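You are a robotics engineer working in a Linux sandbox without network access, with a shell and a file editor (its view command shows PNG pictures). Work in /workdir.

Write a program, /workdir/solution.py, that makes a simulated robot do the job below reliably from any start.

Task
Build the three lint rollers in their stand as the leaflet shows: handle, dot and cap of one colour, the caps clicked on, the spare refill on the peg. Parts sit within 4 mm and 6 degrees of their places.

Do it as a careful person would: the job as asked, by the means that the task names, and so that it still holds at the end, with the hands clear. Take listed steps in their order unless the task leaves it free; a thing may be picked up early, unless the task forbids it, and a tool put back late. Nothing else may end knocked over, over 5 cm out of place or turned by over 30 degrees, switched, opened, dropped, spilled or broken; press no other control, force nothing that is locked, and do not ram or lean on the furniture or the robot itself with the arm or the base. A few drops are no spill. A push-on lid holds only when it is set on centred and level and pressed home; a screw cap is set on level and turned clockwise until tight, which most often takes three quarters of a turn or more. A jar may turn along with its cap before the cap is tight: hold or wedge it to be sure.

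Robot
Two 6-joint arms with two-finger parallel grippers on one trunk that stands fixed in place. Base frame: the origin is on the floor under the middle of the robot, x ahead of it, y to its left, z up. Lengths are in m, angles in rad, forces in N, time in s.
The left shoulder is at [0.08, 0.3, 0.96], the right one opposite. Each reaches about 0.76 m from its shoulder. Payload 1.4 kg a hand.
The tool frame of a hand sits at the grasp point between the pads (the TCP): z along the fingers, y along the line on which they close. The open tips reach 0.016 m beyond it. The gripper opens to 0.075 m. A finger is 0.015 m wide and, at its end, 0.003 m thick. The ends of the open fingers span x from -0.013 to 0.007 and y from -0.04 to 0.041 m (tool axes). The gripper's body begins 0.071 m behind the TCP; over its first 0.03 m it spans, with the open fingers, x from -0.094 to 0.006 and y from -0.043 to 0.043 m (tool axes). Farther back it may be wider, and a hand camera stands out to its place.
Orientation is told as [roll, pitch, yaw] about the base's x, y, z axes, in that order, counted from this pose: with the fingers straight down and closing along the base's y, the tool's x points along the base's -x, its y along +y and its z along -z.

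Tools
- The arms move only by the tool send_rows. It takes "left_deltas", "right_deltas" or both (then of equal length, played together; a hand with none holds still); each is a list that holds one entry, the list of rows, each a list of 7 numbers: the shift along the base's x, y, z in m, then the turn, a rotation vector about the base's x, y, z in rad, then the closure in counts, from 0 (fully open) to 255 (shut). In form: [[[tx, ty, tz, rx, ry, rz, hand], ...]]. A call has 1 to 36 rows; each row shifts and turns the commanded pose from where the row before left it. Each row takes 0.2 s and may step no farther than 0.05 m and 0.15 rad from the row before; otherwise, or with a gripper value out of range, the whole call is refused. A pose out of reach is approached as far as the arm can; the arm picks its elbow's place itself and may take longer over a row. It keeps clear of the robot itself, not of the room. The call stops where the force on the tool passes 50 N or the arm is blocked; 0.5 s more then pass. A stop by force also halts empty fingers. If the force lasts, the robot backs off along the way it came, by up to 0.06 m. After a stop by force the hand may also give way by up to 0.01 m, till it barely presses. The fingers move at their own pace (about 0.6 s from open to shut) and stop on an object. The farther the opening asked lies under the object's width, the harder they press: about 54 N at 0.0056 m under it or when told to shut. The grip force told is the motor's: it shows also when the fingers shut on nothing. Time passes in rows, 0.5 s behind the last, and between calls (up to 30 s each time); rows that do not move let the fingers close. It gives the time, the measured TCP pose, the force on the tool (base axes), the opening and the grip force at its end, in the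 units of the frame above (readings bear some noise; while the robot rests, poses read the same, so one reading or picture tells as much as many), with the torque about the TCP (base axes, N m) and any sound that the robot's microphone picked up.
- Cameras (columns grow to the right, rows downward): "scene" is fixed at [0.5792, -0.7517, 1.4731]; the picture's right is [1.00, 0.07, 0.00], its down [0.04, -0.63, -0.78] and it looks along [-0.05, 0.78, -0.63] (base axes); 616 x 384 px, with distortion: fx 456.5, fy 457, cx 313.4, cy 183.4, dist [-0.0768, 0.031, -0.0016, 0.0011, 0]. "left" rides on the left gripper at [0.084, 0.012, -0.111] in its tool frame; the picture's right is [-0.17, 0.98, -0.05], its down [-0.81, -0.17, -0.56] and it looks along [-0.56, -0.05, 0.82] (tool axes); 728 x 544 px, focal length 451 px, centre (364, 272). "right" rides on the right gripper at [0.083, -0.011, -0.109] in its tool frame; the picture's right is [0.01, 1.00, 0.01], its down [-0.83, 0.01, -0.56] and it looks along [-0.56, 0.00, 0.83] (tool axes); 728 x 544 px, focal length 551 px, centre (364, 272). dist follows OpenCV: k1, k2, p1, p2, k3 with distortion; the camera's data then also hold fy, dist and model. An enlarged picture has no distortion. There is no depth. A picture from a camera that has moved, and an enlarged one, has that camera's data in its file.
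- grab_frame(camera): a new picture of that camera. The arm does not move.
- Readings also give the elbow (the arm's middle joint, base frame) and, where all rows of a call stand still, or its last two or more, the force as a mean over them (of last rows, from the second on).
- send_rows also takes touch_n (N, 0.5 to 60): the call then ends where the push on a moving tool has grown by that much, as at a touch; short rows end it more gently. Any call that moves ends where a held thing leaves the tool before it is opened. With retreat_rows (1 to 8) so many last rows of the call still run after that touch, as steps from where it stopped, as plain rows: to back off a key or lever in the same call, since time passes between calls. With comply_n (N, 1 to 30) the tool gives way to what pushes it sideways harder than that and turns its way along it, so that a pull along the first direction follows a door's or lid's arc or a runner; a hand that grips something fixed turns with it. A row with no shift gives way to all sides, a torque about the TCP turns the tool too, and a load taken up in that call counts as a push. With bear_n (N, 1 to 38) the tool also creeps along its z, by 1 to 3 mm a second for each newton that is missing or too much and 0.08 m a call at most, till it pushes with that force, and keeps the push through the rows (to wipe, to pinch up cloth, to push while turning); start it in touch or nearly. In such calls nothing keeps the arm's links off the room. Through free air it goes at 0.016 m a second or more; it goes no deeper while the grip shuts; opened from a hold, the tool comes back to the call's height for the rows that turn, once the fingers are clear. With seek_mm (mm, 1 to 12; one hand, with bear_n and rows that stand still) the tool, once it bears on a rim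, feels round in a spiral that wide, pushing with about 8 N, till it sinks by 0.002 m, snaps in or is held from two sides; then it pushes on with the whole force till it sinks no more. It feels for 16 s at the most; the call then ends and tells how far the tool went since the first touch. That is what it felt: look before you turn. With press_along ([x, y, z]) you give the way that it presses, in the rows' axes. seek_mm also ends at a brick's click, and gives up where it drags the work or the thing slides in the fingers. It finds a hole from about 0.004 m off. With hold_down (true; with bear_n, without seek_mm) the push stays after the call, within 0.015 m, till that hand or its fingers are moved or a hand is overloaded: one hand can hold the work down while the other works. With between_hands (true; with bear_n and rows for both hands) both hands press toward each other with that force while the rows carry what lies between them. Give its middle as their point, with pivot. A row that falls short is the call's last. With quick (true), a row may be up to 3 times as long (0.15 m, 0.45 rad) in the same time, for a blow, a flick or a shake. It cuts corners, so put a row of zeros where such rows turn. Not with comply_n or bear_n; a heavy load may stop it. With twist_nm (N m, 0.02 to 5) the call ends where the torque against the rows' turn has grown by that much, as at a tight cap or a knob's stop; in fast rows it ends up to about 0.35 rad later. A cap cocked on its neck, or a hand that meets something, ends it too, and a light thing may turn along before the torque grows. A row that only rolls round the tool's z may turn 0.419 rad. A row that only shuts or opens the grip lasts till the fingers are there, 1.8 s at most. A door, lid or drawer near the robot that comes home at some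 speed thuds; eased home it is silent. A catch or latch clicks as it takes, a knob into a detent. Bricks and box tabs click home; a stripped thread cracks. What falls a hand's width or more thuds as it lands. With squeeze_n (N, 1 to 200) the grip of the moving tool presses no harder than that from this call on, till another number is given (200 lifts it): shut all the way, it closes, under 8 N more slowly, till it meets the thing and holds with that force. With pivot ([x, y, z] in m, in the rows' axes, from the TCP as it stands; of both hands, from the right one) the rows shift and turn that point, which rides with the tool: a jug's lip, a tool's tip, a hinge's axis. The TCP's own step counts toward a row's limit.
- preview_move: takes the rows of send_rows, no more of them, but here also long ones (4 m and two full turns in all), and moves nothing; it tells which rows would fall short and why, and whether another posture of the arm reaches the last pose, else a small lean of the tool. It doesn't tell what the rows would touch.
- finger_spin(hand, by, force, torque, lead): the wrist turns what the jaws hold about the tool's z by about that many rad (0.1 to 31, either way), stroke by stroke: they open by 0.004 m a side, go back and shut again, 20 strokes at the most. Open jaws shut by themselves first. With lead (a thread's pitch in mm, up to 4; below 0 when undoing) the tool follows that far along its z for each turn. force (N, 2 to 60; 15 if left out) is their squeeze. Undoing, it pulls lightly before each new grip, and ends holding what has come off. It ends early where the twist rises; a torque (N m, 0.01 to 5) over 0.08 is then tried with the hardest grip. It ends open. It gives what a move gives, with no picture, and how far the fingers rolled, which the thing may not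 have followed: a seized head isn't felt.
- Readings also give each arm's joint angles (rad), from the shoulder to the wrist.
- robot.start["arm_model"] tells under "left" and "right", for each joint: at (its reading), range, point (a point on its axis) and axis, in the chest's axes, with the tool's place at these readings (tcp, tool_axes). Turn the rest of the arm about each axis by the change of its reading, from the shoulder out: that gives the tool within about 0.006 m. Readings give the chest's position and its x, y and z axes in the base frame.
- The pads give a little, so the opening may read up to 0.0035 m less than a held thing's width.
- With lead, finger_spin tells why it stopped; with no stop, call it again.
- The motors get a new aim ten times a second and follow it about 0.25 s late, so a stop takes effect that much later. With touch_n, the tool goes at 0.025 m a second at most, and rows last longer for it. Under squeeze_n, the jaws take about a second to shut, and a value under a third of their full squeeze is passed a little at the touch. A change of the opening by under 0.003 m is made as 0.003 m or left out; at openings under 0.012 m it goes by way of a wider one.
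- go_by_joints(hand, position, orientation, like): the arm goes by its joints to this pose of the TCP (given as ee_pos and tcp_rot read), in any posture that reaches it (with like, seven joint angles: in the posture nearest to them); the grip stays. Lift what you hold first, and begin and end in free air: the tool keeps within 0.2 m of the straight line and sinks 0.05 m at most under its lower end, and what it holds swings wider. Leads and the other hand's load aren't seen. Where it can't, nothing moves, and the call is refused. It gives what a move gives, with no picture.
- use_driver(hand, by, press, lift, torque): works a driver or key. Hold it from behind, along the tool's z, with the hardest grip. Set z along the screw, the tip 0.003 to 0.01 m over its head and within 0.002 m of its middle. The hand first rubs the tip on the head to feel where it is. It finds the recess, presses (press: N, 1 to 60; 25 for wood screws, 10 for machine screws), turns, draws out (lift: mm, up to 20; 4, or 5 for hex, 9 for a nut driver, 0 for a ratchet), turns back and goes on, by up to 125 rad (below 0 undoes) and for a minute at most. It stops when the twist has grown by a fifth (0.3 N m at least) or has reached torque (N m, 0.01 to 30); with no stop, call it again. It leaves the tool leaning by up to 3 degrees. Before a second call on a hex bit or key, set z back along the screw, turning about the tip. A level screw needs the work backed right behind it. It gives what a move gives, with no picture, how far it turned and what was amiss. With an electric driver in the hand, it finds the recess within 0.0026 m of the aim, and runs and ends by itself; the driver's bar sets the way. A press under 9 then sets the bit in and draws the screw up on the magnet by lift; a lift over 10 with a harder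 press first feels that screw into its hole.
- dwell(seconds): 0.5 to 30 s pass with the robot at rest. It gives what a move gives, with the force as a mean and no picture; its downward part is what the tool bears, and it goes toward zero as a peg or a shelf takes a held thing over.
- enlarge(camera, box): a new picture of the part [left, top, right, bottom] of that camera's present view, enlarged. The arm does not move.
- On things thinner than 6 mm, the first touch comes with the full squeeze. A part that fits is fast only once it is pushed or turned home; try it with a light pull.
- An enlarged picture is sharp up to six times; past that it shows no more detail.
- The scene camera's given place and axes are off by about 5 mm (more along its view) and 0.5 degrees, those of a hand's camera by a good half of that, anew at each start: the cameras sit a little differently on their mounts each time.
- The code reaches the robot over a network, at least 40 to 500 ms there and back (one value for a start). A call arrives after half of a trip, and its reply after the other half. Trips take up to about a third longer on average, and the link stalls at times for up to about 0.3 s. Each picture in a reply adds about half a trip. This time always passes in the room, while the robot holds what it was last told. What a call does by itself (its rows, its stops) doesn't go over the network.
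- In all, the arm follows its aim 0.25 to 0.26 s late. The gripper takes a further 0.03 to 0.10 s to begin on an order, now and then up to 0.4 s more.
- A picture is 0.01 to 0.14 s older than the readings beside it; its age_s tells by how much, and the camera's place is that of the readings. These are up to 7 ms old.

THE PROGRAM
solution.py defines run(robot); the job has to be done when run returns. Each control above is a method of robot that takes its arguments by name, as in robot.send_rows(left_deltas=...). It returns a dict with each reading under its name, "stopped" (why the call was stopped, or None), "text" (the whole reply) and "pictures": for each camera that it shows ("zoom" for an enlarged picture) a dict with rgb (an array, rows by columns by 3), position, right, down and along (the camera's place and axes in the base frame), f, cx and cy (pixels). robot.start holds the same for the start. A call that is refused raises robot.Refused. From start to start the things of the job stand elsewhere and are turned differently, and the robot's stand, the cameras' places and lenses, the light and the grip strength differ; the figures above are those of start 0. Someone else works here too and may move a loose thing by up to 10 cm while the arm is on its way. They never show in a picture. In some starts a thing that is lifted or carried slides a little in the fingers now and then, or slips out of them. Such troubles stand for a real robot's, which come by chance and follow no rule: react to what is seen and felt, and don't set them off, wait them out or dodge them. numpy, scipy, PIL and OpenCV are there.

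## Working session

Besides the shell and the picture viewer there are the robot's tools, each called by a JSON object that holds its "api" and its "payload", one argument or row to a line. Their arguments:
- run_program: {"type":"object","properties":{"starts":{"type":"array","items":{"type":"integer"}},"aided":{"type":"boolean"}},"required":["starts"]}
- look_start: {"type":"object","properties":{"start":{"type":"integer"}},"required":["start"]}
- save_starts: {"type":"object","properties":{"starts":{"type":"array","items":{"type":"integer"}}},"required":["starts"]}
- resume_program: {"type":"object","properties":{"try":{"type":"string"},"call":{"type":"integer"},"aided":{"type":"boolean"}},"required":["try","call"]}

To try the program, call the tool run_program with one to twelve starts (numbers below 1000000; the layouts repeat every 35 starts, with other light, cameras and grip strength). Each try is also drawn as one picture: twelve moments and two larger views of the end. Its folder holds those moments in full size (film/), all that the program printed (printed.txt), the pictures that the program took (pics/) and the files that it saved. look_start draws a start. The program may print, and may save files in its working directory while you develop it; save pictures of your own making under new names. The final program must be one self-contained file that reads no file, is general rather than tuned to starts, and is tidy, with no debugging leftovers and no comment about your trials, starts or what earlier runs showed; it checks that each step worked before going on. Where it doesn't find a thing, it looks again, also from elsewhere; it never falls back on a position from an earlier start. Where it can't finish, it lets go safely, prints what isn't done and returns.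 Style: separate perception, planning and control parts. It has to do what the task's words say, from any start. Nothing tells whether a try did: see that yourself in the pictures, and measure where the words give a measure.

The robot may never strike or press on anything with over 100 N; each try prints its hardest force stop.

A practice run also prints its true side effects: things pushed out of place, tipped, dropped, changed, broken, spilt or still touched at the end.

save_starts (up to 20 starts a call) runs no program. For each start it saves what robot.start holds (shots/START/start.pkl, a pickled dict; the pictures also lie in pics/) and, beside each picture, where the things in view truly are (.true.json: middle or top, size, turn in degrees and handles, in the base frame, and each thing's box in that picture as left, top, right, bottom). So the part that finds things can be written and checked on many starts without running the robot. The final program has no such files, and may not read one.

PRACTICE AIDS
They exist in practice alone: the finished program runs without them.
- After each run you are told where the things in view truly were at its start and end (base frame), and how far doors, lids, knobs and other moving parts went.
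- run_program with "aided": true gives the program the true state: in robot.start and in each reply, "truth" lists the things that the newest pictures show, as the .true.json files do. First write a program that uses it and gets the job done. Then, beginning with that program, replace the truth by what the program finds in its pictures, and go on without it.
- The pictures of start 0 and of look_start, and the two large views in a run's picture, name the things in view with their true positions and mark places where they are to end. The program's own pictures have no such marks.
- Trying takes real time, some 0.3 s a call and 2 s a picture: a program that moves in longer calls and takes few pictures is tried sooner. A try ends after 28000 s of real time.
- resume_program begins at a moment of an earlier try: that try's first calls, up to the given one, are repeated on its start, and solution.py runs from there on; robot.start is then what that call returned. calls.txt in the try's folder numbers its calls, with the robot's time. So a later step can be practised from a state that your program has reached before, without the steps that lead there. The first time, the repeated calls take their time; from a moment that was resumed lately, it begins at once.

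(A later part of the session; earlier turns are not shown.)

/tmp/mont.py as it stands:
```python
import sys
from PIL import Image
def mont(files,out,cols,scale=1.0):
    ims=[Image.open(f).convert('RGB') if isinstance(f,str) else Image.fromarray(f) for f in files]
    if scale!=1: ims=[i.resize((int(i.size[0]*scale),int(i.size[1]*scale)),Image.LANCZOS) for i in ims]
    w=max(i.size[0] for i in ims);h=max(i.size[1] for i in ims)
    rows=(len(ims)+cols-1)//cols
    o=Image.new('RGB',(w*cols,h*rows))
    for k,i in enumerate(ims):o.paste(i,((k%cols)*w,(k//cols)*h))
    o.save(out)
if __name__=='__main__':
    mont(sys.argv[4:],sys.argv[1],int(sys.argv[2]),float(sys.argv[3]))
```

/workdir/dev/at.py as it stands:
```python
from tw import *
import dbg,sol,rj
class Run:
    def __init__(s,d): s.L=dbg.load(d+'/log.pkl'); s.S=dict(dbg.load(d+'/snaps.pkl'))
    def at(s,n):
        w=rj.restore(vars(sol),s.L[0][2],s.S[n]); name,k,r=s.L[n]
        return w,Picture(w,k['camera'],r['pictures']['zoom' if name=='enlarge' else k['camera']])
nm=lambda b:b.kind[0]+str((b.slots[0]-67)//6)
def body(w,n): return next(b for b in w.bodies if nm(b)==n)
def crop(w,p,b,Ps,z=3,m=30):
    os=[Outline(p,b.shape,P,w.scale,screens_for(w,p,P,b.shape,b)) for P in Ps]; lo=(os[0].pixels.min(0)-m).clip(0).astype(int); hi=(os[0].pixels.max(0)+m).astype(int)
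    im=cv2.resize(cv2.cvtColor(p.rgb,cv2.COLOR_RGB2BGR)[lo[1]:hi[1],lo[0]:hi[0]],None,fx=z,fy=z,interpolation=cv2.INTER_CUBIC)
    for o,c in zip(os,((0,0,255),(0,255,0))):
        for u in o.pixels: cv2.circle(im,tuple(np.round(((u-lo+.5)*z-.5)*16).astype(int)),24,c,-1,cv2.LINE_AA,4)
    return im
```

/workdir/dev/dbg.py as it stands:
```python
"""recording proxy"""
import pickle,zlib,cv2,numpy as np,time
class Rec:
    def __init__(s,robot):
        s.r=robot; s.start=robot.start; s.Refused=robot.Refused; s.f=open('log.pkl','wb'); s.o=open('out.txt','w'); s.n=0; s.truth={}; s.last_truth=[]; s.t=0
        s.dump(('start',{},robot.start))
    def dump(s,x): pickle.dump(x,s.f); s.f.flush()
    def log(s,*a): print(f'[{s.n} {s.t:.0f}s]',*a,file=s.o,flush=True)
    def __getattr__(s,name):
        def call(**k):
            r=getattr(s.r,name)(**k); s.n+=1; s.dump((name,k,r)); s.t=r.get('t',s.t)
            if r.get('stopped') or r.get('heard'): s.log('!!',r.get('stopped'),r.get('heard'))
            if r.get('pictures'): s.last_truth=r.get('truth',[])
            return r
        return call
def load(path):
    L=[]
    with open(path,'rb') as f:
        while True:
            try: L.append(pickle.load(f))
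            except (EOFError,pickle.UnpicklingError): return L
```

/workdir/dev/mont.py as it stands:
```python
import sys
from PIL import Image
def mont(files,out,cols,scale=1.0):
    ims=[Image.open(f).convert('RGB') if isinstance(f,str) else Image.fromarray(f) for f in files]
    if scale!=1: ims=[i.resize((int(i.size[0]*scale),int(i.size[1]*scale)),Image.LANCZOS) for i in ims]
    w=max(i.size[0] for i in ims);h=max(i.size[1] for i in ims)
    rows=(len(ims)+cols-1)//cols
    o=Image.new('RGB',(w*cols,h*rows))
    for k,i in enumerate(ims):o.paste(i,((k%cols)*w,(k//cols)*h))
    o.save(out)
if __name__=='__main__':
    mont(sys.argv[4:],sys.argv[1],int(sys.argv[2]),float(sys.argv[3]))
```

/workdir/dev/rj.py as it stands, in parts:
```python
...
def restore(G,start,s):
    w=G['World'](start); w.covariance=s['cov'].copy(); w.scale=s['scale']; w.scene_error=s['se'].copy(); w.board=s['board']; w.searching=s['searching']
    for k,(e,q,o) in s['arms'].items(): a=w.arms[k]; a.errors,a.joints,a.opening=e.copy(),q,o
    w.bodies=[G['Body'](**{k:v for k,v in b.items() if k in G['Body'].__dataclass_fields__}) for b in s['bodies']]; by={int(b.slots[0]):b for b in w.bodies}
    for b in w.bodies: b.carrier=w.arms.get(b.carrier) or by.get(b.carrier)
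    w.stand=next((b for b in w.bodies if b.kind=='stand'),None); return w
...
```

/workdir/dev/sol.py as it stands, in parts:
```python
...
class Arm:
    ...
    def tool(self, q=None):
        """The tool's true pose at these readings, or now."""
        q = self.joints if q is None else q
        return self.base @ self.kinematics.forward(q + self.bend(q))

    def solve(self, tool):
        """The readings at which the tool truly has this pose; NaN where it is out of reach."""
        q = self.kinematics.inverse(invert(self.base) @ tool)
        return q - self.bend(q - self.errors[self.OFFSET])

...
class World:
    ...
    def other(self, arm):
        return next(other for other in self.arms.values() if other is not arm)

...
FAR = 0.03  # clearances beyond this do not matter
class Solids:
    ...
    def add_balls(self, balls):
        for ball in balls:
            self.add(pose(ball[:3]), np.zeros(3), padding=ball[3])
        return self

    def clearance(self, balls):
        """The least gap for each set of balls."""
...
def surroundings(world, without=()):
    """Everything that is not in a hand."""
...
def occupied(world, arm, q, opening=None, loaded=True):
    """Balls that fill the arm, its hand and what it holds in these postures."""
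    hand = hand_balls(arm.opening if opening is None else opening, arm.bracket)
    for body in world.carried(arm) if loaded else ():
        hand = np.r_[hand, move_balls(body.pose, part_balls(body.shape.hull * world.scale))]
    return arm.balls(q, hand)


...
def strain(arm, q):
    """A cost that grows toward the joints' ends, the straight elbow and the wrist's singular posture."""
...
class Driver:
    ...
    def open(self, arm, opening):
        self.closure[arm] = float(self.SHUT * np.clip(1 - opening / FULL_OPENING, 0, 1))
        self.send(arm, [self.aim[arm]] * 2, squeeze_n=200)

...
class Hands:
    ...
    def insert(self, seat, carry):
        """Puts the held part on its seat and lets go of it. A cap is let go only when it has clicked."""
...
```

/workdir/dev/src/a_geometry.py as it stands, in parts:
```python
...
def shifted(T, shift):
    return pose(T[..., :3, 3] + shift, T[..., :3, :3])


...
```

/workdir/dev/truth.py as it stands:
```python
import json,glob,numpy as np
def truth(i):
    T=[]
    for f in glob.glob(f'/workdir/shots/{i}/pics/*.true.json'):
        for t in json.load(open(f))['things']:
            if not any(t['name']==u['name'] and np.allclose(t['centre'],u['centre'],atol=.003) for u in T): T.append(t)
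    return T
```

{"api": "run_program", "payload": {
  "starts": [1,4,5,7,8,9,10,12,15,16,17],
  "aided": true
}}

```text
start 1: the program ran to its end; ended at 1499 s after 493 calls; force stops 0; side effects: none; picture: runs/015_start1/film.png
truly, at the start (base frame, m): orange roller handle middle [0.554, 0.097, 0.765], turned -89.0 degrees; roller drum middle [0.46, -0.414, 0.791], turned -148.0 degrees; lint refill middle [0.363, -0.514, 0.791], turned 54.0 degrees; teal roller handle middle [0.538, 0.014, 0.767], turned -97.0 degrees; roller drum middle [0.52, -0.379, 0.791], turned 122.0 degrees; lint refill middle [0.491, -0.497, 0.791], turned 22.0 degrees; blue roller handle middle [0.555, 0.16, 0.767], turned -97.0 degrees; roller drum middle [0.622, -0.421, 0.791], turned 176.0 degrees; lint refill middle [0.53, -0.449, 0.791], turned 18.0 degrees; lint refill middle [0.645, -0.454, 0.791], turned -89.0 degrees; orange end cap middle [0.412, -0.309, 0.749], turned -31.0 degrees; teal end cap middle [0.487, -0.072, 0.749], turned -78.0 degrees; blue end cap middle [0.483, -0.144, 0.749], turned -46.0 degrees; roller parts board middle [0.537, -0.168, 0.751], turned -97.0 degrees; roller stand middle [0.566, -0.172, 0.769], turned -97.0 degrees; label middle [0.604, 0.312, 0.811], turned -97.0 degrees
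truly, at the end (base frame, m): orange roller handle middle [0.585, -0.07, 0.856], turned -92.0 degrees; roller drum middle [0.46, -0.414, 0.791], turned -148.0 degrees; lint refill middle [0.577, -0.138, 0.9], turned 66.0 degrees; teal roller handle middle [0.576, -0.138, 0.856], turned -94.0 degrees; lint refill middle [0.559, -0.274, 0.802], turned 19.0 degrees; blue roller handle middle [0.564, 0.158, 0.766], turned -96.0 degrees; roller drum middle [0.585, -0.07, 0.9], turned -119.0 degrees; lint refill middle [0.53, -0.449, 0.791], turned 18.0 degrees; lint refill middle [0.585, -0.071, 0.9], turned -63.0 degrees; orange end cap middle [0.585, -0.07, 0.958], turned 37.0 degrees; teal end cap middle [0.576, -0.138, 0.958], turned -79.0 degrees; blue end cap middle [0.483, -0.144, 0.749], turned -46.0 degrees; label middle [0.604, 0.312, 0.811], turned -97.0 degrees; roller stand middle [0.567, -0.172, 0.769], turned -97.0 degrees; roller parts board middle [0.537, -0.168, 0.751], turned -97.0 degrees; label feeder middle [0.659, 0.306, 0.773], turned -97.0 degrees

start 4: the program ran to its end; ended at 1800 s after 637 calls; force stops 0; side effects: none; picture: runs/015_start4/film.png
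truly, at the start (base frame, m): orange roller handle middle [0.53, 0.069, 0.764], turned -96.0 degrees; roller drum middle [0.621, -0.471, 0.787], turned 92.0 degrees; lint refill middle [0.379, -0.405, 0.787], turned 60.0 degrees; teal roller handle middle [0.538, 0.14, 0.764], turned -96.0 degrees; roller drum middle [0.505, -0.345, 0.787], turned -87.0 degrees; lint refill middle [0.385, -0.332, 0.787], turned -103.0 degrees; blue roller handle middle [0.546, 0.211, 0.764], turned -96.0 degrees; roller drum middle [0.605, -0.365, 0.787], turned 59.0 degrees; lint refill middle [0.517, -0.419, 0.787], turned -140.0 degrees; lint refill middle [0.6, -0.435, 0.787], turned 173.0 degrees; orange end cap middle [0.445, -0.249, 0.747], turned 142.0 degrees; teal end cap middle [0.45, -0.083, 0.747], turned -174.0 degrees; blue end cap middle [0.44, 0.017, 0.747], turned -5.0 degrees; dispatch carton front flap middle [0.246, -0.744, 0.718], turned to 6.0 degrees (shut -90.0, open 60.0); folded blue t-shirt middle [0.55, -0.612, 0.762]; folded blue t-shirt middle [0.543, -0.606, 0.743]
truly, at the end (base frame, m): orange roller handle middle [0.58, -0.013, 0.85], turned -66.0 degrees; lint refill middle [0.564, -0.146, 0.894], turned 52.0 degrees; teal roller handle middle [0.572, -0.08, 0.85], turned -86.0 degrees; lint refill middle [0.554, -0.212, 0.798], turned -105.0 degrees; blue roller handle middle [0.563, -0.146, 0.85], turned -105.0 degrees; lint refill middle [0.573, -0.08, 0.894], turned -157.0 degrees; lint refill middle [0.578, -0.014, 0.894], turned 176.0 degrees; orange end cap middle [0.58, -0.013, 0.95], turned 179.0 degrees; teal end cap middle [0.572, -0.08, 0.95], turned -175.0 degrees; blue end cap middle [0.563, -0.146, 0.95], turned -30.0 degrees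; label middle [0.595, 0.372, 0.809], turned -96.0 degrees; roller stand middle [0.562, -0.112, 0.766], turned -97.0 degrees
truly, parts that move: dispatch carton front flap turns from -90 (shut) to 60 (open) degrees: 6 at the start, 6 to 6 on the way, 6 at the end

start 5: the program ran to its end; ended at 1298 s after 488 calls; force stops 0; side effects: none; picture: runs/015_start5/film.png
truly, at the start (base frame, m): orange roller handle middle [0.501, 0.067, 0.774], turned -96.0 degrees; roller drum middle [0.519, -0.423, 0.797], turned 147.0 degrees; lint refill middle [0.371, -0.379, 0.797], turned 51.0 degrees; teal roller handle middle [0.508, 0.136, 0.774], turned -96.0 degrees; roller drum middle [0.39, -0.272, 0.797], turned 31.0 degrees; lint refill middle [0.421, -0.403, 0.797], turned 84.0 degrees; blue roller handle middle [0.516, 0.204, 0.774], turned -96.0 degrees; roller drum middle [0.645, -0.362, 0.791], turned 94.0 degrees; lint refill middle [0.56, -0.356, 0.797], turned 96.0 degrees; lint refill middle [0.583, -0.44, 0.797], turned 150.0 degrees; orange end cap middle [0.466, -0.027, 0.758], turned -145.0 degrees; teal end cap middle [0.626, -0.172, 0.758], turned -41.0 degrees; blue end cap middle [0.443, -0.089, 0.758], turned -155.0 degrees; roller parts board middle [0.503, -0.105, 0.76], turned -96.0 degrees; roller stand middle [0.53, -0.108, 0.776], turned -96.0 degrees; label middle [0.564, 0.376, 0.821], turned -96.0 degrees
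truly, at the end (base frame, m): orange roller handle middle [0.545, -0.012, 0.858], turned -63.0 degrees; lint refill middle [0.526, -0.205, 0.808], turned 58.0 degrees; teal roller handle middle [0.539, -0.076, 0.858], turned -89.0 degrees; lint refill middle [0.533, -0.14, 0.9], turned 123.0 degrees; blue roller handle middle [0.532, -0.14, 0.858], turned -134.0 degrees; lint refill middle [0.545, -0.012, 0.9], turned 159.0 degrees; lint refill middle [0.539, -0.077, 0.9], turned -149.0 degrees; orange end cap middle [0.545, -0.012, 0.955], turned -144.0 degrees; teal end cap middle [0.539, -0.076, 0.955], turned -55.0 degrees; blue end cap middle [0.532, -0.14, 0.955], turned -163.0 degrees; label middle [0.564, 0.376, 0.821], turned -96.0 degrees; roller stand middle [0.531, -0.108, 0.776], turned -96.0 degrees; roller parts board middle [0.503, -0.105, 0.76], turned -96.0 degrees; label feeder middle [0.618, 0.37, 0.782], turned -96.0 degrees

start 7: the program ran to its end; ended at 1658 s after 589 calls; force stops 0; side effects: none; picture: runs/015_start7/film.png
truly, at the start (base frame, m): orange roller handle middle [0.532, 0.172, 0.768], turned -89.0 degrees; roller drum middle [0.732, -0.289, 0.786], turned -164.0 degrees; lint refill middle [0.481, -0.331, 0.792], turned 166.0 degrees; teal roller handle middle [0.534, 0.1, 0.768], turned -89.0 degrees; roller drum middle [0.45, -0.423, 0.792], turned 118.0 degrees; lint refill middle [0.544, -0.401, 0.792], turned 76.0 degrees; blue roller handle middle [0.546, 0.234, 0.766], turned -96.0 degrees; roller drum middle [0.618, -0.251, 0.792], turned 106.0 degrees; lint refill middle [0.538, -0.249, 0.792], turned 15.0 degrees; lint refill middle [0.652, -0.352, 0.792], turned 66.0 degrees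; orange end cap middle [0.456, 0.039, 0.751], turned 102.0 degrees; teal end cap middle [0.665, -0.179, 0.751], turned 87.0 degrees; blue end cap middle [0.454, -0.075, 0.751], turned -151.0 degrees; folded blue t-shirt middle [0.574, -0.582, 0.767]; folded blue t-shirt middle [0.569, -0.575, 0.747]; roller parts board middle [0.558, -0.078, 0.753], turned -89.0 degrees
truly, at the end (base frame, m): orange roller handle middle [0.589, 0.024, 0.856], turned -70.0 degrees; lint refill middle [0.594, -0.178, 0.803], turned -141.0 degrees; teal roller handle middle [0.591, -0.043, 0.856], turned -82.0 degrees; lint refill middle [0.59, -0.044, 0.9], turned 102.0 degrees; blue roller handle middle [0.593, -0.111, 0.856], turned -106.0 degrees; lint refill middle [0.589, 0.024, 0.9], turned 34.0 degrees; lint refill middle [0.592, -0.112, 0.9], turned 84.0 degrees; orange end cap middle [0.589, 0.024, 0.957], turned 95.0 degrees; teal end cap middle [0.591, -0.044, 0.957], turned 95.0 degrees; blue end cap middle [0.593, -0.111, 0.957], turned -149.0 degrees; label middle [0.557, 0.407, 0.813], turned -89.0 degrees; label feeder middle [0.612, 0.408, 0.775], turned -89.0 degrees

start 8: the program ran to its end; ended at 1359 s after 478 calls; force stops 0; side effects: none; picture: runs/015_start8/film.png
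truly, at the start (base frame, m): orange roller handle middle [0.423, 0.172, 0.773], turned -89.0 degrees; roller drum middle [0.511, -0.345, 0.796], turned -149.0 degrees; lint refill middle [0.55, -0.175, 0.796], turned 174.0 degrees; teal roller handle middle [0.422, 0.243, 0.773], turned -89.0 degrees; roller drum middle [0.565, -0.252, 0.796], turned -40.0 degrees; lint refill middle [0.409, -0.295, 0.796], turned 69.0 degrees; blue roller handle middle [0.43, 0.329, 0.771], turned -77.0 degrees; roller drum middle [0.315, -0.195, 0.796], turned -87.0 degrees; lint refill middle [0.499, -0.244, 0.796], turned -123.0 degrees; lint refill middle [0.427, -0.222, 0.796], turned 127.0 degrees; orange end cap middle [0.357, 0.099, 0.757], turned 25.0 degrees; teal end cap middle [0.571, -0.031, 0.757], turned 104.0 degrees; blue end cap middle [0.383, -0.04, 0.757], turned -132.0 degrees; folded blue t-shirt middle [0.429, -0.494, 0.772]; folded blue t-shirt middle [0.424, -0.488, 0.753]; roller parts board middle [0.446, -0.002, 0.758], turned -89.0 degrees
truly, at the end (base frame, m): orange roller handle middle [0.479, 0.097, 0.859], turned -85.0 degrees; lint refill middle [0.48, 0.032, 0.902], turned -134.0 degrees; teal roller handle middle [0.48, 0.031, 0.859], turned -102.0 degrees; lint refill middle [0.481, -0.101, 0.807], turned 69.0 degrees; blue roller handle middle [0.481, -0.035, 0.859], turned -104.0 degrees; lint refill middle [0.481, -0.035, 0.902], turned -93.0 degrees; lint refill middle [0.479, 0.097, 0.902], turned 164.0 degrees; orange end cap middle [0.479, 0.097, 0.958], turned 48.0 degrees; teal end cap middle [0.48, 0.031, 0.958], turned 89.0 degrees; blue end cap middle [0.481, -0.035, 0.958], turned -140.0 degrees; label middle [0.448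, 0.483, 0.819], turned -89.0 degrees; folded blue t-shirt middle [0.429, -0.494, 0.772]; folded blue t-shirt middle [0.424, -0.488, 0.753]; label feeder middle [0.503, 0.484, 0.781], turned -89.0 degrees

start 9: the program ran to its end; ended at 1441 s after 490 calls; force stops 0; side effects: none; picture: runs/015_start9/film.png
truly, at the start (base frame, m): orange roller handle middle [0.516, 0.127, 0.775], turned -95.0 degrees; roller drum middle [0.445, -0.214, 0.798], turned 142.0 degrees; lint refill middle [0.383, -0.384, 0.798], turned 164.0 degrees; teal roller handle middle [0.53, 0.269, 0.775], turned -95.0 degrees; roller drum middle [0.621, -0.292, 0.798], turned 33.0 degrees; lint refill middle [0.439, -0.363, 0.798], turned 90.0 degrees; blue roller handle middle [0.523, 0.198, 0.775], turned -95.0 degrees; roller drum middle [0.728, -0.255, 0.764], turned -91.0 degrees; lint refill middle [0.536, -0.281, 0.798], turned -77.0 degrees; lint refill middle [0.563, -0.352, 0.798], turned -53.0 degrees; orange end cap middle [0.421, 0.03, 0.758], turned -76.0 degrees; teal end cap middle [0.626, -0.125, 0.758], turned 56.0 degrees; blue end cap middle [0.443, -0.019, 0.758], turned -87.0 degrees; folded blue t-shirt middle [0.457, -0.546, 0.774]; folded blue t-shirt middle [0.45, -0.542, 0.754]; roller parts board middle [0.519, -0.05, 0.76], turned -95.0 degrees
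truly, at the end (base frame, m): orange roller handle middle [0.562, 0.046, 0.861], turned -85.0 degrees; lint refill middle [0.543, -0.151, 0.809], turned -174.0 degrees; teal roller handle middle [0.555, -0.02, 0.861], turned -155.0 degrees; lint refill middle [0.55, -0.086, 0.904], turned 113.0 degrees; blue roller handle middle [0.549, -0.086, 0.861], turned -134.0 degrees; lint refill middle [0.562, 0.045, 0.904], turned -75.0 degrees; lint refill middle [0.554, -0.02, 0.904], turned 30.0 degrees; orange end cap middle [0.562, 0.046, 0.96], turned -75.0 degrees; teal end cap middle [0.555, -0.02, 0.96], turned 48.0 degrees; blue end cap middle [0.549, -0.086, 0.96], turned -94.0 degrees; label middle [0.576, 0.432, 0.82], turned -95.0 degrees; folded blue t-shirt middle [0.457, -0.546, 0.774]; folded blue t-shirt middle [0.45, -0.542, 0.754]; label feeder middle [0.631, 0.427, 0.782], turned -95.0 degrees

start 10: the program ran to its end; ended at 1659 s after 574 calls; force stops 0; side effects: none; picture: runs/015_start10/film.png
truly, at the start (base frame, m): orange roller handle middle [0.566, 0.075, 0.778], turned -94.0 degrees; roller drum middle [0.513, -0.348, 0.801], turned 113.0 degrees; lint refill middle [0.519, -0.272, 0.801], turned 44.0 degrees; teal roller handle middle [0.571, 0.146, 0.778], turned -94.0 degrees; roller drum middle [0.633, -0.282, 0.801], turned 67.0 degrees; lint refill middle [0.466, -0.427, 0.801], turned -129.0 degrees; blue roller handle middle [0.576, 0.217, 0.778], turned -94.0 degrees; roller drum middle [0.719, -0.466, 0.795], turned 78.0 degrees; lint refill middle [0.586, -0.415, 0.801], turned 53.0 degrees; lint refill middle [0.731, -0.326, 0.798], turned 79.0 degrees; orange end cap middle [0.721,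 -0.191, 0.76], turned -64.0 degrees; teal end cap middle [0.475, -0.104, 0.761], turned 7.0 degrees; blue end cap middle [0.477, 0.03, 0.761], turned 18.0 degrees; folded blue t-shirt middle [0.533, -0.597, 0.777]; folded blue t-shirt middle [0.527, -0.592, 0.757]; label middle [0.619, 0.38, 0.823], turned -94.0 degrees
truly, at the end (base frame, m): orange roller handle middle [0.615, -0.005, 0.864], turned -132.0 degrees; lint refill middle [0.61, -0.073, 0.908], turned 45.0 degrees; teal roller handle middle [0.611, -0.072, 0.864], turned -63.0 degrees; lint refill middle [0.607, -0.139, 0.908], turned -79.0 degrees; blue roller handle middle [0.606, -0.138, 0.864], turned -93.0 degrees; lint refill middle [0.616, -0.005, 0.908], turned 77.0 degrees; lint refill middle [0.601, -0.204, 0.812], turned 107.0 degrees; orange end cap middle [0.615, -0.005, 0.964], turned -52.0 degrees; teal end cap middle [0.611, -0.072, 0.964], turned 14.0 degrees; blue end cap middle [0.606, -0.138, 0.964], turned 3.0 degrees; label middle [0.619, 0.38, 0.823], turned -94.0 degrees

start 12: the program ran to its end; ended at 1688 s after 620 calls; force stops 0; side effects: none; picture: runs/015_start12/film.png
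truly, at the start (base frame, m): orange roller handle middle [0.527, 0.087, 0.778], turned -91.0 degrees; roller drum middle [0.652, -0.378, 0.801], turned 33.0 degrees; lint refill middle [0.419, -0.376, 0.801], turned 60.0 degrees; teal roller handle middle [0.529, 0.161, 0.778], turned -91.0 degrees; roller drum middle [0.442, -0.262, 0.801], turned -50.0 degrees; lint refill middle [0.552, -0.288, 0.801], turned -123.0 degrees; blue roller handle middle [0.53, 0.235, 0.778], turned -91.0 degrees; roller drum middle [0.497, -0.378, 0.801], turned -160.0 degrees; lint refill middle [0.589, -0.358, 0.801], turned -33.0 degrees; lint refill middle [0.542, -0.442, 0.801], turned -52.0 degrees; orange end cap middle [0.654, -0.139, 0.76], turned -22.0 degrees; teal end cap middle [0.481, -0.097, 0.76], turned 12.0 degrees; blue end cap middle [0.493, -0.016, 0.76], turned 22.0 degrees; folded blue t-shirt middle [0.559, -0.6, 0.775]; folded blue t-shirt middle [0.552, -0.594, 0.756]; roller parts board middle [0.545, -0.096, 0.762], turned -91.0 degrees
truly, at the end (base frame, m): orange roller handle middle [0.582, 0.007, 0.867], turned -87.0 degrees; lint refill middle [0.579, -0.201, 0.813], turned 81.0 degrees; teal roller handle middle [0.58, -0.062, 0.867], turned -85.0 degrees; lint refill middle [0.58, -0.063, 0.912], turned -116.0 degrees; blue roller handle middle [0.58, -0.131, 0.867], turned -129.0 degrees; lint refill middle [0.579, -0.132, 0.912], turned 8.0 degrees; lint refill middle [0.582, 0.006, 0.912], turned -40.0 degrees; orange end cap middle [0.582, 0.007, 0.971], turned -59.0 degrees; teal end cap middle [0.58, -0.062, 0.971], turned 19.0 degrees; blue end cap middle [0.58, -0.131, 0.971], turned 12.0 degrees; label middle [0.564, 0.388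, 0.822], turned -91.0 degrees; label feeder middle [0.619, 0.387, 0.784], turned -91.0 degrees; roller stand middle [0.575, -0.097, 0.78], turned -91.0 degrees; roller parts board middle [0.545, -0.096, 0.762], turned -91.0 degrees

start 15: the program ran to its end; ended at 1698 s after 537 calls; force stops 0; side effects: none; picture: runs/015_start15/film.png
truly, at the start (base frame, m): orange roller handle middle [0.485, 0.241, 0.765], turned -84.0 degrees; roller drum middle [0.605, -0.345, 0.789], turned -125.0 degrees; lint refill middle [0.475, -0.234, 0.789], turned 93.0 degrees; teal roller handle middle [0.492, 0.168, 0.765], turned -84.0 degrees; roller drum middle [0.732, -0.257, 0.783], turned -1.0 degrees; lint refill middle [0.531, -0.279, 0.789], turned -126.0 degrees; blue roller handle middle [0.477, 0.314, 0.765], turned -84.0 degrees; roller drum middle [0.668, -0.327, 0.789], turned 97.0 degrees; lint refill middle [0.58, -0.236, 0.789], turned 39.0 degrees; lint refill middle [0.482, -0.342, 0.789], turned -23.0 degrees; orange end cap middle [0.714, -0.147, 0.745], turned 89.0 degrees; teal end cap middle [0.448, -0.026, 0.748], turned -152.0 degrees; blue end cap middle [0.448, 0.06, 0.748], turned -96.0 degrees; roller parts board middle [0.532, -0.011, 0.75], turned -84.0 degrees; roller stand middle [0.562, -0.008, 0.767], turned -84.0 degrees; label middle [0.491, 0.473, 0.809], turned -84.0 degrees
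truly, at the end (base frame, m): orange roller handle middle [0.555, 0.095, 0.854], turned -79.0 degrees; lint refill middle [0.556, 0.095, 0.899], turned 122.0 degrees; teal roller handle middle [0.563, 0.027, 0.854], turned -75.0 degrees; lint refill middle [0.563, 0.027, 0.899], turned -140.0 degrees; blue roller handle middle [0.57, -0.041, 0.854], turned -121.0 degrees; lint refill middle [0.57, -0.041, 0.899], turned 65.0 degrees; lint refill middle [0.578, -0.109, 0.801], turned 53.0 degrees; orange end cap middle [0.555, 0.095, 0.957], turned 123.0 degrees; teal end cap middle [0.563, 0.027, 0.957], turned -152.0 degrees; blue end cap middle [0.57, -0.041, 0.957], turned -96.0 degrees; label middle [0.491, 0.473, 0.809], turned -84.0 degrees; label feeder middle [0.546, 0.478, 0.771], turned -84.0 degrees

start 16: the program ran to its end; ended at 1312 s after 454 calls; force stops 0; side effects: none; picture: runs/015_start16/film.png
truly, at the start (base frame, m): orange roller handle middle [0.557, 0.147, 0.766], turned -95.0 degrees; roller drum middle [0.406, -0.262, 0.789], turned 114.0 degrees; lint refill middle [0.661, -0.332, 0.789], turned -33.0 degrees; teal roller handle middle [0.551, 0.075, 0.766], turned -95.0 degrees; roller drum middle [0.411, -0.414, 0.789], turned -10.0 degrees; lint refill middle [0.537, -0.284, 0.789], turned 122.0 degrees; blue roller handle middle [0.563, 0.218, 0.766], turned -95.0 degrees; roller drum middle [0.603, -0.291, 0.789], turned 120.0 degrees; lint refill middle [0.499, -0.377, 0.789], turned -90.0 degrees; lint refill middle [0.573, -0.371, 0.789], turned 164.0 degrees; orange end cap middle [0.465, -0.094, 0.749], turned 71.0 degrees; teal end cap middle [0.461, -0.009, 0.749], turned -12.0 degrees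; blue end cap middle [0.45, -0.205, 0.749], turned -72.0 degrees; folded blue t-shirt middle [0.505, -0.607, 0.765]; folded blue t-shirt middle [0.501, -0.599, 0.745]; roller parts board middle [0.556, -0.102, 0.751], turned -95.0 degrees
truly, at the end (base frame, m): orange roller handle middle [0.597, -0.005, 0.853], turned -154.0 degrees; lint refill middle [0.592, -0.072, 0.896], turned -26.0 degrees; teal roller handle middle [0.592, -0.072, 0.853], turned -68.0 degrees; lint refill middle [0.596, -0.006, 0.896], turned 123.0 degrees; blue roller handle middle [0.587, -0.138, 0.853], turned -110.0 degrees; lint refill middle [0.58, -0.205, 0.801], turned -44.0 degrees; lint refill middle [0.586, -0.138, 0.896], turned -155.0 degrees; orange end cap middle [0.597, -0.005, 0.953], turned 86.0 degrees; teal end cap middle [0.592, -0.072, 0.953], turned -20.0 degrees; blue end cap middle [0.587, -0.138, 0.953], turned -64.0 degrees; label middle [0.607, 0.38, 0.811], turned -95.0 degrees

start 17: the program ran to its end; ended at 1441 s after 512 calls; force stops 0; side effects: none; picture: runs/015_start17/film.png
truly, at the start (base frame, m): orange roller handle middle [0.523, 0.186, 0.773], turned -94.0 degrees; roller drum middle [0.385, -0.232, 0.797], turned -8.0 degrees; lint refill middle [0.39, -0.38, 0.797], turned 14.0 degrees; teal roller handle middle [0.527, 0.124, 0.77], turned -86.0 degrees; roller drum middle [0.718, -0.397, 0.759], turned 83.0 degrees; lint refill middle [0.489, -0.401, 0.797], turned -15.0 degrees; blue roller handle middle [0.529, 0.26, 0.773], turned -94.0 degrees; roller drum middle [0.428, -0.338, 0.797], turned 112.0 degrees; lint refill middle [0.575, -0.327, 0.797], turned 116.0 degrees; lint refill middle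 [0.731, -0.356, 0.767], turned 73.0 degrees; orange end cap middle [0.658, -0.184, 0.755], turned 133.0 degrees; teal end cap middle [0.433, -0.082, 0.755], turned 123.0 degrees; blue end cap middle [0.421, -0.006, 0.755], turned -30.0 degrees; folded blue t-shirt middle [0.504, -0.583, 0.771]; folded blue t-shirt middle [0.499, -0.577, 0.751]; roller parts board middle [0.525, -0.07, 0.757], turned -94.0 degrees
truly, at the end (base frame, m): orange roller handle middle [0.567, 0.031, 0.862], turned -82.0 degrees; lint refill middle [0.558, -0.106, 0.907], turned 96.0 degrees; teal roller handle middle [0.562, -0.038, 0.862], turned -86.0 degrees; lint refill middle [0.562, -0.038, 0.907], turned 15.0 degrees; blue roller handle middle [0.557, -0.106, 0.862], turned -129.0 degrees; lint refill middle [0.565, 0.031, 0.907], turned 126.0 degrees; lint refill middle [0.552, -0.175, 0.808], turned 60.0 degrees; orange end cap middle [0.567, 0.031, 0.965], turned 157.0 degrees; teal end cap middle [0.562, -0.038, 0.965], turned 122.0 degrees; blue end cap middle [0.557, -0.106, 0.965], turned -46.0 degrees; label middle [0.572, 0.413, 0.817], turned -94.0 degrees; label feeder middle [0.626, 0.409, 0.779], turned -94.0 degrees; roller stand middle [0.554, -0.072, 0.775], turned -94.0 degrees; folded blue t-shirt middle [0.504, -0.583, 0.771]
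```

```bash
cd /workdir; cat > dev/sm.sh <<'E'
#!/bin/bash
for d in "$@"; do echo "== $d notin $(grep -c NOTIN $d/out.txt) snaps $(grep -c 'snap' $d/out.txt) $(grep END $d/out.txt)"; grep -E "FAILED|PRINT|NOPATH|NOVIEW|FAR|CRASH|!!|NONE|press_again|put_away|let_go|  search" $d/out.txt | grep -v -E "None snap|All parts" | tail -n +2 | cut -c1-130; done
E
chmod +x dev/sm.sh; dev/sm.sh runs/015_*
```

```text
== runs/015_start1 notin 8 snaps 2 [493 1499s] END real 2149 cpu 308 done 9 MB 240
[210 639s]   NOPATH left [ 0.937  1.286  0.92  -1.202  2.166 -0.338]
[210 639s] PRINT the right handle: no free path for the left arm
[210 639s]   NOPATH left [ 0.937  1.286  0.92  -1.202  2.166 -0.338]
[210 639s]   NOPATH left [ 0.937  1.286  0.92  -1.202  2.166 -0.338]
[210 639s] PRINT the right handle: no free path for the left arm
[210 639s]   NOPATH left [ 0.937  1.286  0.92  -1.202  2.166 -0.338]
[210 639s]   NOPATH left [ 0.937  1.286  0.92  -1.202  2.166 -0.338]
[210 639s] PRINT the right handle: no free path for the left arm
[210 639s]   NOPATH left [ 0.937  1.286  0.92  -1.202  2.166 -0.338]
[210 639s]   NOPATH left [ 0.937  1.286  0.92  -1.202  2.166 -0.338]
[210 639s] PRINT the right handle: no free path for the left arm
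[210 639s]   NOPATH left [ 0.937  1.286  0.92  -1.202  2.166 -0.338]
[210 639s]   NOPATH left [ 0.937  1.286  0.92  -1.202  2.166 -0.338]
[210 639s] PRINT the right handle: no free path for the left arm
[210 639s]   NOPATH left [ 0.937  1.286  0.92  -1.202  2.166 -0.338]
[210 639s]   NOPATH left [ 0.937  1.286  0.92  -1.202  2.166 -0.338]
[210 639s] PRINT the right handle: no free path for the left arm
[210 639s]   NOPATH left [ 0.937  1.286  0.92  -1.202  2.166 -0.338]
[210 639s]   NOPATH left [ 0.937  1.286  0.92  -1.202  2.166 -0.338]
[210 639s] PRINT the right handle: no free path for the left arm
[210 639s]   NOPATH left [ 0.937  1.286  0.92  -1.202  2.166 -0.338]
[210 639s]   NOPATH left [ 0.937  1.286  0.92  -1.202  2.166 -0.338]
[210 639s] PRINT the right handle: no free path for the left arm
[210 639s]   NOPATH left [ 0.937  1.286  0.92  -1.202  2.166 -0.338]
[210 639s]   NOPATH left [ 0.937  1.286  0.92  -1.202  2.166 -0.338]
[210 639s] PRINT the right handle: no free path for the left arm
[210 639s]   NOPATH left [ 0.937  1.286  0.92  -1.202  2.166 -0.338]
[210 639s]   NOPATH left [ 0.937  1.286  0.92  -1.202  2.166 -0.338]
[210 639s] PRINT the right handle: no free path for the left arm
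[210 639s]   NOPATH left [ 0.937  1.286  0.92  -1.202  2.166 -0.338]
[210 639s]   NOPATH left [ 0.937  1.286  0.92  -1.202  2.166 -0.338]
[210 639s] PRINT the right handle: no free path for the left arm
[210 639s] FAILED the right handle
[210 639s]   put_away 
[450 1308s]   NOPATH left [ 0.939  1.27   0.948 -1.211  2.159 -0.338]
[450 1308s] PRINT the right handle: no free path for the left arm
[450 1308s]   NOPATH left [ 0.939  1.27   0.948 -1.211  2.159 -0.338]
[450 1308s]   NOPATH left [ 0.939  1.27   0.948 -1.211  2.159 -0.338]
[450 1308s] PRINT the right handle: no free path for the left arm
[450 1308s]   NOPATH left [ 0.939  1.27   0.948 -1.211  2.159 -0.338]
[450 1308s]   NOPATH left [ 0.939  1.27   0.948 -1.211  2.159 -0.338]
[450 1308s] PRINT the right handle: no free path for the left arm
[450 1308s]   NOPATH left [ 0.939  1.27   0.948 -1.211  2.159 -0.338]
[450 1308s]   NOPATH left [ 0.939  1.27   0.948 -1.211  2.159 -0.338]
[450 1308s] PRINT the right handle: no free path for the left arm
[450 1308s]   NOPATH left [ 0.939  1.27   0.948 -1.211  2.159 -0.338]
[450 1308s]   NOPATH left [ 0.939  1.27   0.948 -1.211  2.159 -0.338]
[450 1308s] PRINT the right handle: no free path for the left arm
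[450 1308s]   NOPATH left [ 0.939  1.27   0.948 -1.211  2.159 -0.338]
[450 1308s]   NOPATH left [ 0.939  1.27   0.948 -1.211  2.159 -0.338]
[450 1308s] PRINT the right handle: no free path for the left arm
[450 1308s]   NOPATH left [ 0.939  1.27   0.948 -1.211  2.159 -0.338]
[450 1308s]   NOPATH left [ 0.939  1.27   0.948 -1.211  2.159 -0.338]
[450 1308s] PRINT the right handle: no free path for the left arm
[450 1308s]   NOPATH left [ 0.939  1.27   0.948 -1.211  2.159 -0.338]
[450 1308s]   NOPATH left [ 0.939  1.27   0.948 -1.211  2.159 -0.338]
[450 1308s] PRINT the right handle: no free path for the left arm
[450 1308s]   NOPATH left [ 0.939  1.27   0.948 -1.211  2.159 -0.338]
[450 1308s]   NOPATH left [ 0.939  1.27   0.948 -1.211  2.159 -0.338]
[450 1308s] PRINT the right handle: no free path for the left arm
[450 1308s]   NOPATH left [ 0.939  1.27   0.948 -1.211  2.159 -0.338]
[450 1308s]   NOPATH left [ 0.939  1.27   0.948 -1.211  2.159 -0.338]
[450 1308s] PRINT the right handle: no free path for the left arm
[450 1308s]   NOPATH left [ 0.939  1.27   0.948 -1.211  2.159 -0.338]
[450 1308s]   NOPATH left [ 0.939  1.27   0.948 -1.211  2.159 -0.338]
[450 1308s] PRINT the right handle: no free path for the left arm
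[450 1308s] FAILED the right handle
[450 1308s]   put_away 
[477 1416s]   NOPATH left [ 0.935  1.281  0.927 -1.198  2.155 -0.331]
[477 1416s] PRINT the right handle: no free path for the left arm
[477 1416s]   NOPATH left [ 0.935  1.281  0.927 -1.198  2.155 -0.331]
[477 1416s]   NOPATH left [ 0.935  1.281  0.927 -1.198  2.155 -0.331]
[477 1416s] PRINT the right handle: no free path for the left arm
[477 1416s]   NOPATH left [ 0.935  1.281  0.927 -1.198  2.155 -0.331]
[477 1416s]   NOPATH left [ 0.935  1.281  0.927 -1.198  2.155 -0.331]
[477 1416s] PRINT the right handle: no free path for the left arm
[477 1416s]   NOPATH left [ 0.935  1.281  0.927 -1.198  2.155 -0.331]
[477 1416s]   NOPATH left [ 0.935  1.281  0.927 -1.198  2.155 -0.331]
[477 1416s] PRINT the right handle: no free path for the left arm
[477 1416s]   NOPATH left [ 0.935  1.281  0.927 -1.198  2.155 -0.331]
[477 1416s]   NOPATH left [ 0.935  1.281  0.927 -1.198  2.155 -0.331]
[477 1416s] PRINT the right handle: no free path for the left arm
[477 1416s]   NOPATH left [ 0.935  1.281  0.927 -1.198  2.155 -0.331]
[477 1416s]   NOPATH left [ 0.935  1.281  0.927 -1.198  2.155 -0.331]
[477 1416s] PRINT the right handle: no free path for the left arm
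[477 1416s]   NOPATH left [ 0.935  1.281  0.927 -1.198  2.155 -0.331]
[477 1416s]   NOPATH left [ 0.935  1.281  0.927 -1.198  2.155 -0.331]
[477 1416s] PRINT the right handle: no free path for the left arm
[477 1416s]   NOPATH left [ 0.935  1.281  0.927 -1.198  2.155 -0.331]
[477 1416s]   NOPATH left [ 0.935  1.281  0.927 -1.198  2.155 -0.331]
[477 1416s] PRINT the right handle: no free path for the left arm
[477 1416s]   NOPATH left [ 0.935  1.281  0.927 -1.198  2.155 -0.331]
[477 1416s]   NOPATH left [ 0.935  1.281  0.927 -1.198  2.155 -0.331]
[477 1416s] PRINT the right handle: no free path for the left arm
[477 1416s]   NOPATH left [ 0.935  1.281  0.927 -1.198  2.155 -0.331]
[477 1416s]   NOPATH left [ 0.935  1.281  0.927 -1.198  2.155 -0.331]
[477 1416s] PRINT the right handle: no free path for the left arm
[477 1416s]   NOPATH left [ 0.935  1.281  0.927 -1.198  2.155 -0.331]
[477 1416s]   NOPATH left [ 0.935  1.281  0.927 -1.198  2.155 -0.331]
[477 1416s] PRINT the right handle: no free path for the left arm
[477 1416s] FAILED the right handle
[477 1416s]   put_away 
[493 1499s] PRINT Not done: the right handle, the right drum, the right refill, the right cap
== runs/015_start10 notin 7 snaps 3 [574 1659s] END real 2357 cpu 114 done 13 MB 244
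[385 1154s] PRINT the left cap: the fingers missed the cap
[404 1208s] PRINT the left cap: the fingers missed the cap
== runs/015_start12 notin 20 snaps 3 [620 1688s] END real 2481 cpu 101 done 13 MB 247
== runs/015_start15 notin 8 snaps 3 [537 1698s] END real 2325 cpu 86 done 13 MB 231
[339 1110s] PRINT the left cap: the fingers missed the cap
[345 1123s] PRINT the left cap: the cap has shifted
== runs/015_start16 notin 1 snaps 3 [454 1312s] END real 1805 cpu 116 done 13 MB 236
== runs/015_start17 notin 3 snaps 3 [512 1441s] END real 2054 cpu 124 done 13 MB 244
[255 755s] PRINT the left refill: a refill is no longer where it was
[255 755s]   search 
== runs/015_start4 notin 15 snaps 3 [637 1800s] END real 2364 cpu 126 done 13 MB 361
[586 1659s] PRINT the right cap: it does not go in
== runs/015_start5 notin 6 snaps 3 [488 1298s] END real 1781 cpu 83 done 13 MB 232
== runs/015_start7 notin 8 snaps 3 [589 1658s] END real 2298 cpu 89 done 13 MB 251
[31 105s]   search 
[396 1143s] PRINT the left cap: a pose is out of reach
[426 1221s] PRINT the left cap: a pose is out of reach
== runs/015_start8 notin 5 snaps 3 [478 1358s] END real 1789 cpu 89 done 13 MB 242
== runs/015_start9 notin 4 snaps 3 [490 1441s] END real 1997 cpu 104 done 13 MB 245
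```

```bash
cd /workdir; sed -i 's/| tail -n +2 | cut -c1-130; done/| tail -n +2 | cut -c1-130 | awk '"'"'!s[$0]++'"'"' | head -25; done/' dev/sm.sh; cat > dev/sh.sh <<'E'
#!/bin/bash
awk -F'[][ ]' -v a=$2 -v b=$3 '$2>=a && $2<=b' /workdir/runs/$1/out.txt | cut -c1-${5:-150} | grep -v -E "${4:-view (left|right)|settle}" | awk '!s[$0]++' | tr -s ' '
E
chmod +x dev/sh.sh; dev/sh.sh 015_start1 130 222 "view |settle|slide"; cat dev/tw.py
```

```text
[130 410s] pic left s0 h8 h9 h10
[130 410s] plan h8 left cost 0.9 take None put 0.9 pitch -17 h 36 rel 0.01 GOAL
[132 423s] travel left 2 [-0.2 1.2 -5.5]
[133 423s] pic left h8 h10
[133 423s] line_up 
[134 427s] travel right 1 [-0.2 -0.2 -1.4]
[135 427s] pic right s0 h8 h9 h10 c11 c12 err [-0.4 0.4]
[137 432s] pic right s0 h8 h9 h10 c11 c12 err [-0.3 -0.3]
[138 438s] travel right 1 [-1.2 0. 0.6]
[139 438s] pic right s0 h8 h9 h10 c11 c12 err [-0.6 -0.6]
[140 445s] offset [ 4.5 28.2]
[140 445s] enter NOTIN -2.5 0.0
[143 449s] pic left h8 h10
[143 449s] pic right s0 h8 h9 h10 c11 c12 err [-0.7 0. ]
[147 466s] offset [ 2. 26.]
[147 466s] enter NOTIN -4.0 1.5
[150 470s] pic left h8 h10
[150 470s] pic right s0 h8 h9 h10 c11 c12 err [0.5 0.7]
[152 480s] offset [ 3.9 28. ]
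[152 480s] enter NOTIN -4.0 -1.5
[155 485s] pic left h8 h10
[155 485s] pic right s0 h8 h9 h10 c11 c12 err [ 0.4 -0.1]
[155 485s] line_up 
[156 491s] travel right 1 [ 0.5 0.2 -0. ]
[157 491s] pic right s0 h8 h9 h10 c11 c12 err [ 0.3 -0.1]
[159 495s] pic right s0 h8 h9 h10 c11 c12 err [0.4 0.4]
[160 501s] travel right 1 [-0.3 0.2 0.5]
[161 501s] pic right s0 h8 h9 h10 c11 c12 err [ 0.2 -0.1]
[163 510s] offset [ 3.4 27.5]
[163 510s] enter NOTIN -2.5 0.0
[166 515s] pic left h8 h10
[166 515s] pic right s0 h8 h9 h10 c11 c12 err [0.4 0.2]
[169 528s] offset [ 2.7 25.6]
[169 528s] enter NOTIN -3.0 3.0
[172 532s] pic left h8 h10
[172 532s] pic right s0 h8 h9 h10 c11 c12 err [0.3 0.8]
[176 549s] offset [ 2.1 26. ]
[176 549s] enter NOTIN -3.0 -3.0
[179 554s] pic left h8 h10
[179 554s] pic right s0 h8 h9 h10 c11 c12 err [0.3 0. ]
[179 554s] line_up 
[180 560s] travel right 1 [ 2. -1. -1.1]
[181 560s] pic right s0 h8 h9 h10 c11 c12 err [0.3 0. ]
[183 563s] pic right s0 h8 h9 h10 c11 c12 err [-0.2 0.6]
[184 569s] travel right 1 [-1.1 -0.3 -0.5]
[185 569s] pic right s0 h8 h9 h10 c11 c12 err [-0.4 0.5]
[189 586s] offset [ 1.6 20.4]
[189 586s] enter ok -6.0 0.0
[191 590s] offset [ 1.1 10.3]
[193 595s] pic right s0 h8 h9 h10 c11 c12
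[193 595s] offset [ 0.3 -0.1]
[193 595s] DONE the middle handle
[193 595s] FILL the right handle
[193 595s] plan h9 left cost 1.7 take 0.0 put 1.1 pitch -24 h 39 rel 0.01 GOAL
[196 606s] travel left 2 [-0.7 0.3 5.2]
[198 606s] pic scene s0 h8 h10
[198 606s] pic left h9
[198 606s] grasp 
[200 610s] pic left h9
[203 617s] pic left h9
[207 628s] close 0.0067 58.5
[209 632s] pic left h9
[209 632s] plan h9 left cost 1.2 take None put 1.2 pitch -24 h 38 rel 0.01 GOAL
[210 639s] travel right 1 [0.3 2.2 2.7]
[210 639s] NOPATH left [ 0.937 1.286 0.92 -1.202 2.166 -0.338]
[210 639s] PRINT the right handle: no free path for the left arm
[210 639s] plan h9 left cost 1.2 take None put 1.2 pitch -24 h 38 rel 0.01 GOAL
[210 639s] FAILED the right handle
[210 639s] FILL the left drum
[210 639s] put_away 
[210 639s] set_down 
[211 672s] travel left 1 [1.3 0.2 3. ]
[212 672s] pic left h9
[217 688s] plan d7 right cost 0.1 take 0.1 put 0.0 pitch 36 h 33 rel 0.002 GOAL
[219 699s] travel right 1 [-3.4 -0.4 -4.2]
[221 699s] pic scene s0 h8 r1 r2 r3 r4 d5 d6 d7 c13
[221 699s] pic right r3
[221 699s] grasp 
"""worlds from truth"""
import sys,pickle; sys.path.insert(0,'/workdir/dev')
from sol import *
from truth import truth
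np.set_printoptions(suppress=True,precision=4,linewidth=200)
def kind_of(n):
    for k in('handle','drum','refill','cap'):
        if k in n: return k
def true_pose(t):
    y=t.get('yaw',0)*DEG; tl=t.get('tilt',0)*DEG
    return pose(t['centre'],rotation(y*Z)@rotation(-tl*X))
def true_stand(T):
    H=sorted([t for t in T if 'handle' in t['name']],key=lambda t:t['centre'][1]); s=H[0]['size'][2]/.2
    for t in T:
        if t['name']=='roller stand': return pose([*t['centre'][:2],t['foot_top_z'][0]],rotation((t['yaw']+90)*DEG*Z)),s
    k=int(np.argmin([abs(t['tilt']-90) for t in H])); R=rotation((H[k]['yaw']+90)*DEG*Z)
    return pose(H[k]['centre']-R@[-.049,.178+.072*k,.025]*s,R),s
def true_world(i):
    st=pickle.load(open(f'/workdir/shots/{i}/start.pkl','rb')); w=World(st); T=truth(i)
    P,w.scale=true_stand(T); w.stand=w.add('stand',P,spread(1,1)); w.board=P; w.searching=False
    for t in T:
        k=kind_of(t['name'])
        if k: w.add(k,true_pose(t),spread(1,1)).colour=t['name'].split()[0] if k in('handle','cap') else None
    return w
```

```bash
cd /workdir/dev; cp -r src src_015; export OMP_NUM_THREADS=1 OPENBLAS_NUM_THREADS=1; cat > /tmp/t.py <<'E'
import sys; sys.path.insert(0,'/workdir/dev')
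from at import *
import time
d='/workdir/runs/015_start1'
st=pickle.load(open(d+'/log.pkl','rb'))[2]; S=dict(dbg.load(d+'/snaps.pkl'))
w=rj.restore(vars(sol),st,S[-210]); a=w.arms['left']; goal=np.array([ 0.937,1.286,0.92,-1.202,2.166,-0.338])
print(a.joints,a.kinematics.low,a.kinematics.high)
print(a.tool()[:3],'\n',a.tool(goal)[:3])
o=w.other(a); solids=surroundings(w).add_balls(occupied(w,o,o.joints)+[0,0,0,.008])
for q in np.linspace(a.joints,goal,12):
    B=occupied(w,a,q); g=solids.clearance(B[:,None]); k=g.argmin(); print(g.min(),k,len(B),B[k],a.tool(q)[:3,3])
for dz in (0,.03,.06,.1,.15):
    q=a.solve(shifted(a.tool(goal),dz*Z)); print(dz,q,strain(a,q),solids.clearance(occupied(w,a,q)))
E
python3 /tmp/t.py
```

```text
[0.262  0.9777 0.9982 0.7154 1.5889 0.1184] [-2.5831 -1.5359  0.0349 -1.5359  0.0349 -2.0595] [3.0194 2.0595 3.0543 1.5359 3.1067 2.0595]
[[-0.9086  0.1084  0.4033  0.5815]
 [ 0.0999  0.9941 -0.0421  0.1599]
 [-0.4055  0.002  -0.9141  0.8307]] 
 [[ 0.3964  0.2374  0.8868  0.5566]
 [-0.0949  0.9714 -0.2176 -0.2038]
 [-0.9131  0.0021  0.4076  0.9978]]
0.03 0 125 [0.1795 0.2641 1.0319 0.05  ] [0.5815 0.1599 0.8307]
0.022481380893249983 103 125 [0.4812 0.1504 0.8059 0.0118] [0.6114 0.1258 0.8307]
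0.02861448364305148 110 125 [0.6032 0.0995 0.8    0.004 ] [0.6363 0.0884 0.8361]
0.02422087063262693 124 125 [0.7095 0.0309 0.8701 0.0038] [0.6551 0.0489 0.8464]
0.023879797370279073 103 125 [0.5678 0.0522 0.7807 0.0118] [0.6669 0.0084 0.8609]
0.004149826864444414 74 125 [ 0.5919 -0.0465  0.9083  0.019 ] [ 0.6714 -0.0318  0.8787]
-0.021436063770580917 90 125 [ 0.5695 -0.055   0.9658  0.033 ] [ 0.6683 -0.0704  0.8988]
-0.010524950811908582 76 125 [ 0.5839 -0.0774  0.9355  0.019 ] [ 0.6579 -0.1063  0.9203]
-0.010617893237050948 75 125 [ 0.5605 -0.127   0.9424  0.019 ] [ 0.6406 -0.1382  0.9419]
-0.013276312106117379 38 125 [ 0.569  -0.1349  0.9621  0.014 ] [ 0.6173 -0.1655  0.9627]
0.006778837353091311 103 125 [ 0.5813 -0.1752  0.8476  0.0118] [ 0.5889 -0.1874  0.9816]
0.008568010334306063 1 125 [0.178  0.1278 1.0116 0.05  ] [ 0.5566 -0.2038  0.9978]
0 [ 0.9369  1.2858  0.9203 -1.2021  2.166  -0.3379] 0.18543767969337774 0.00857260991416417
0.03 [ 0.9359  1.2211  0.9271 -1.1436  2.1651 -0.3373] 0.13322348553249158 0.0067951068217680585
0.06 [ 0.9348  1.167   0.912  -1.074   2.1642 -0.3367] 0.106077269126605 0.005286690238663128
0.1 [ 0.9334  1.1139  0.855  -0.9632  2.163  -0.3358] 0.11615805797483011 0.003938115704840046
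0.15 [ 0.9317  1.0894  0.7036 -0.7867  2.1614 -0.3348] 0.3453846586583933 0.0035856119866863323
```

```bash
cd /workdir; python3 dev/mont.py /tmp/m.png 3 0.7 $(for i in 1 4 5 7 8 9; do ls shots/$i/pics/*scene.png | head -1; done)
```

```text
(no output)
```

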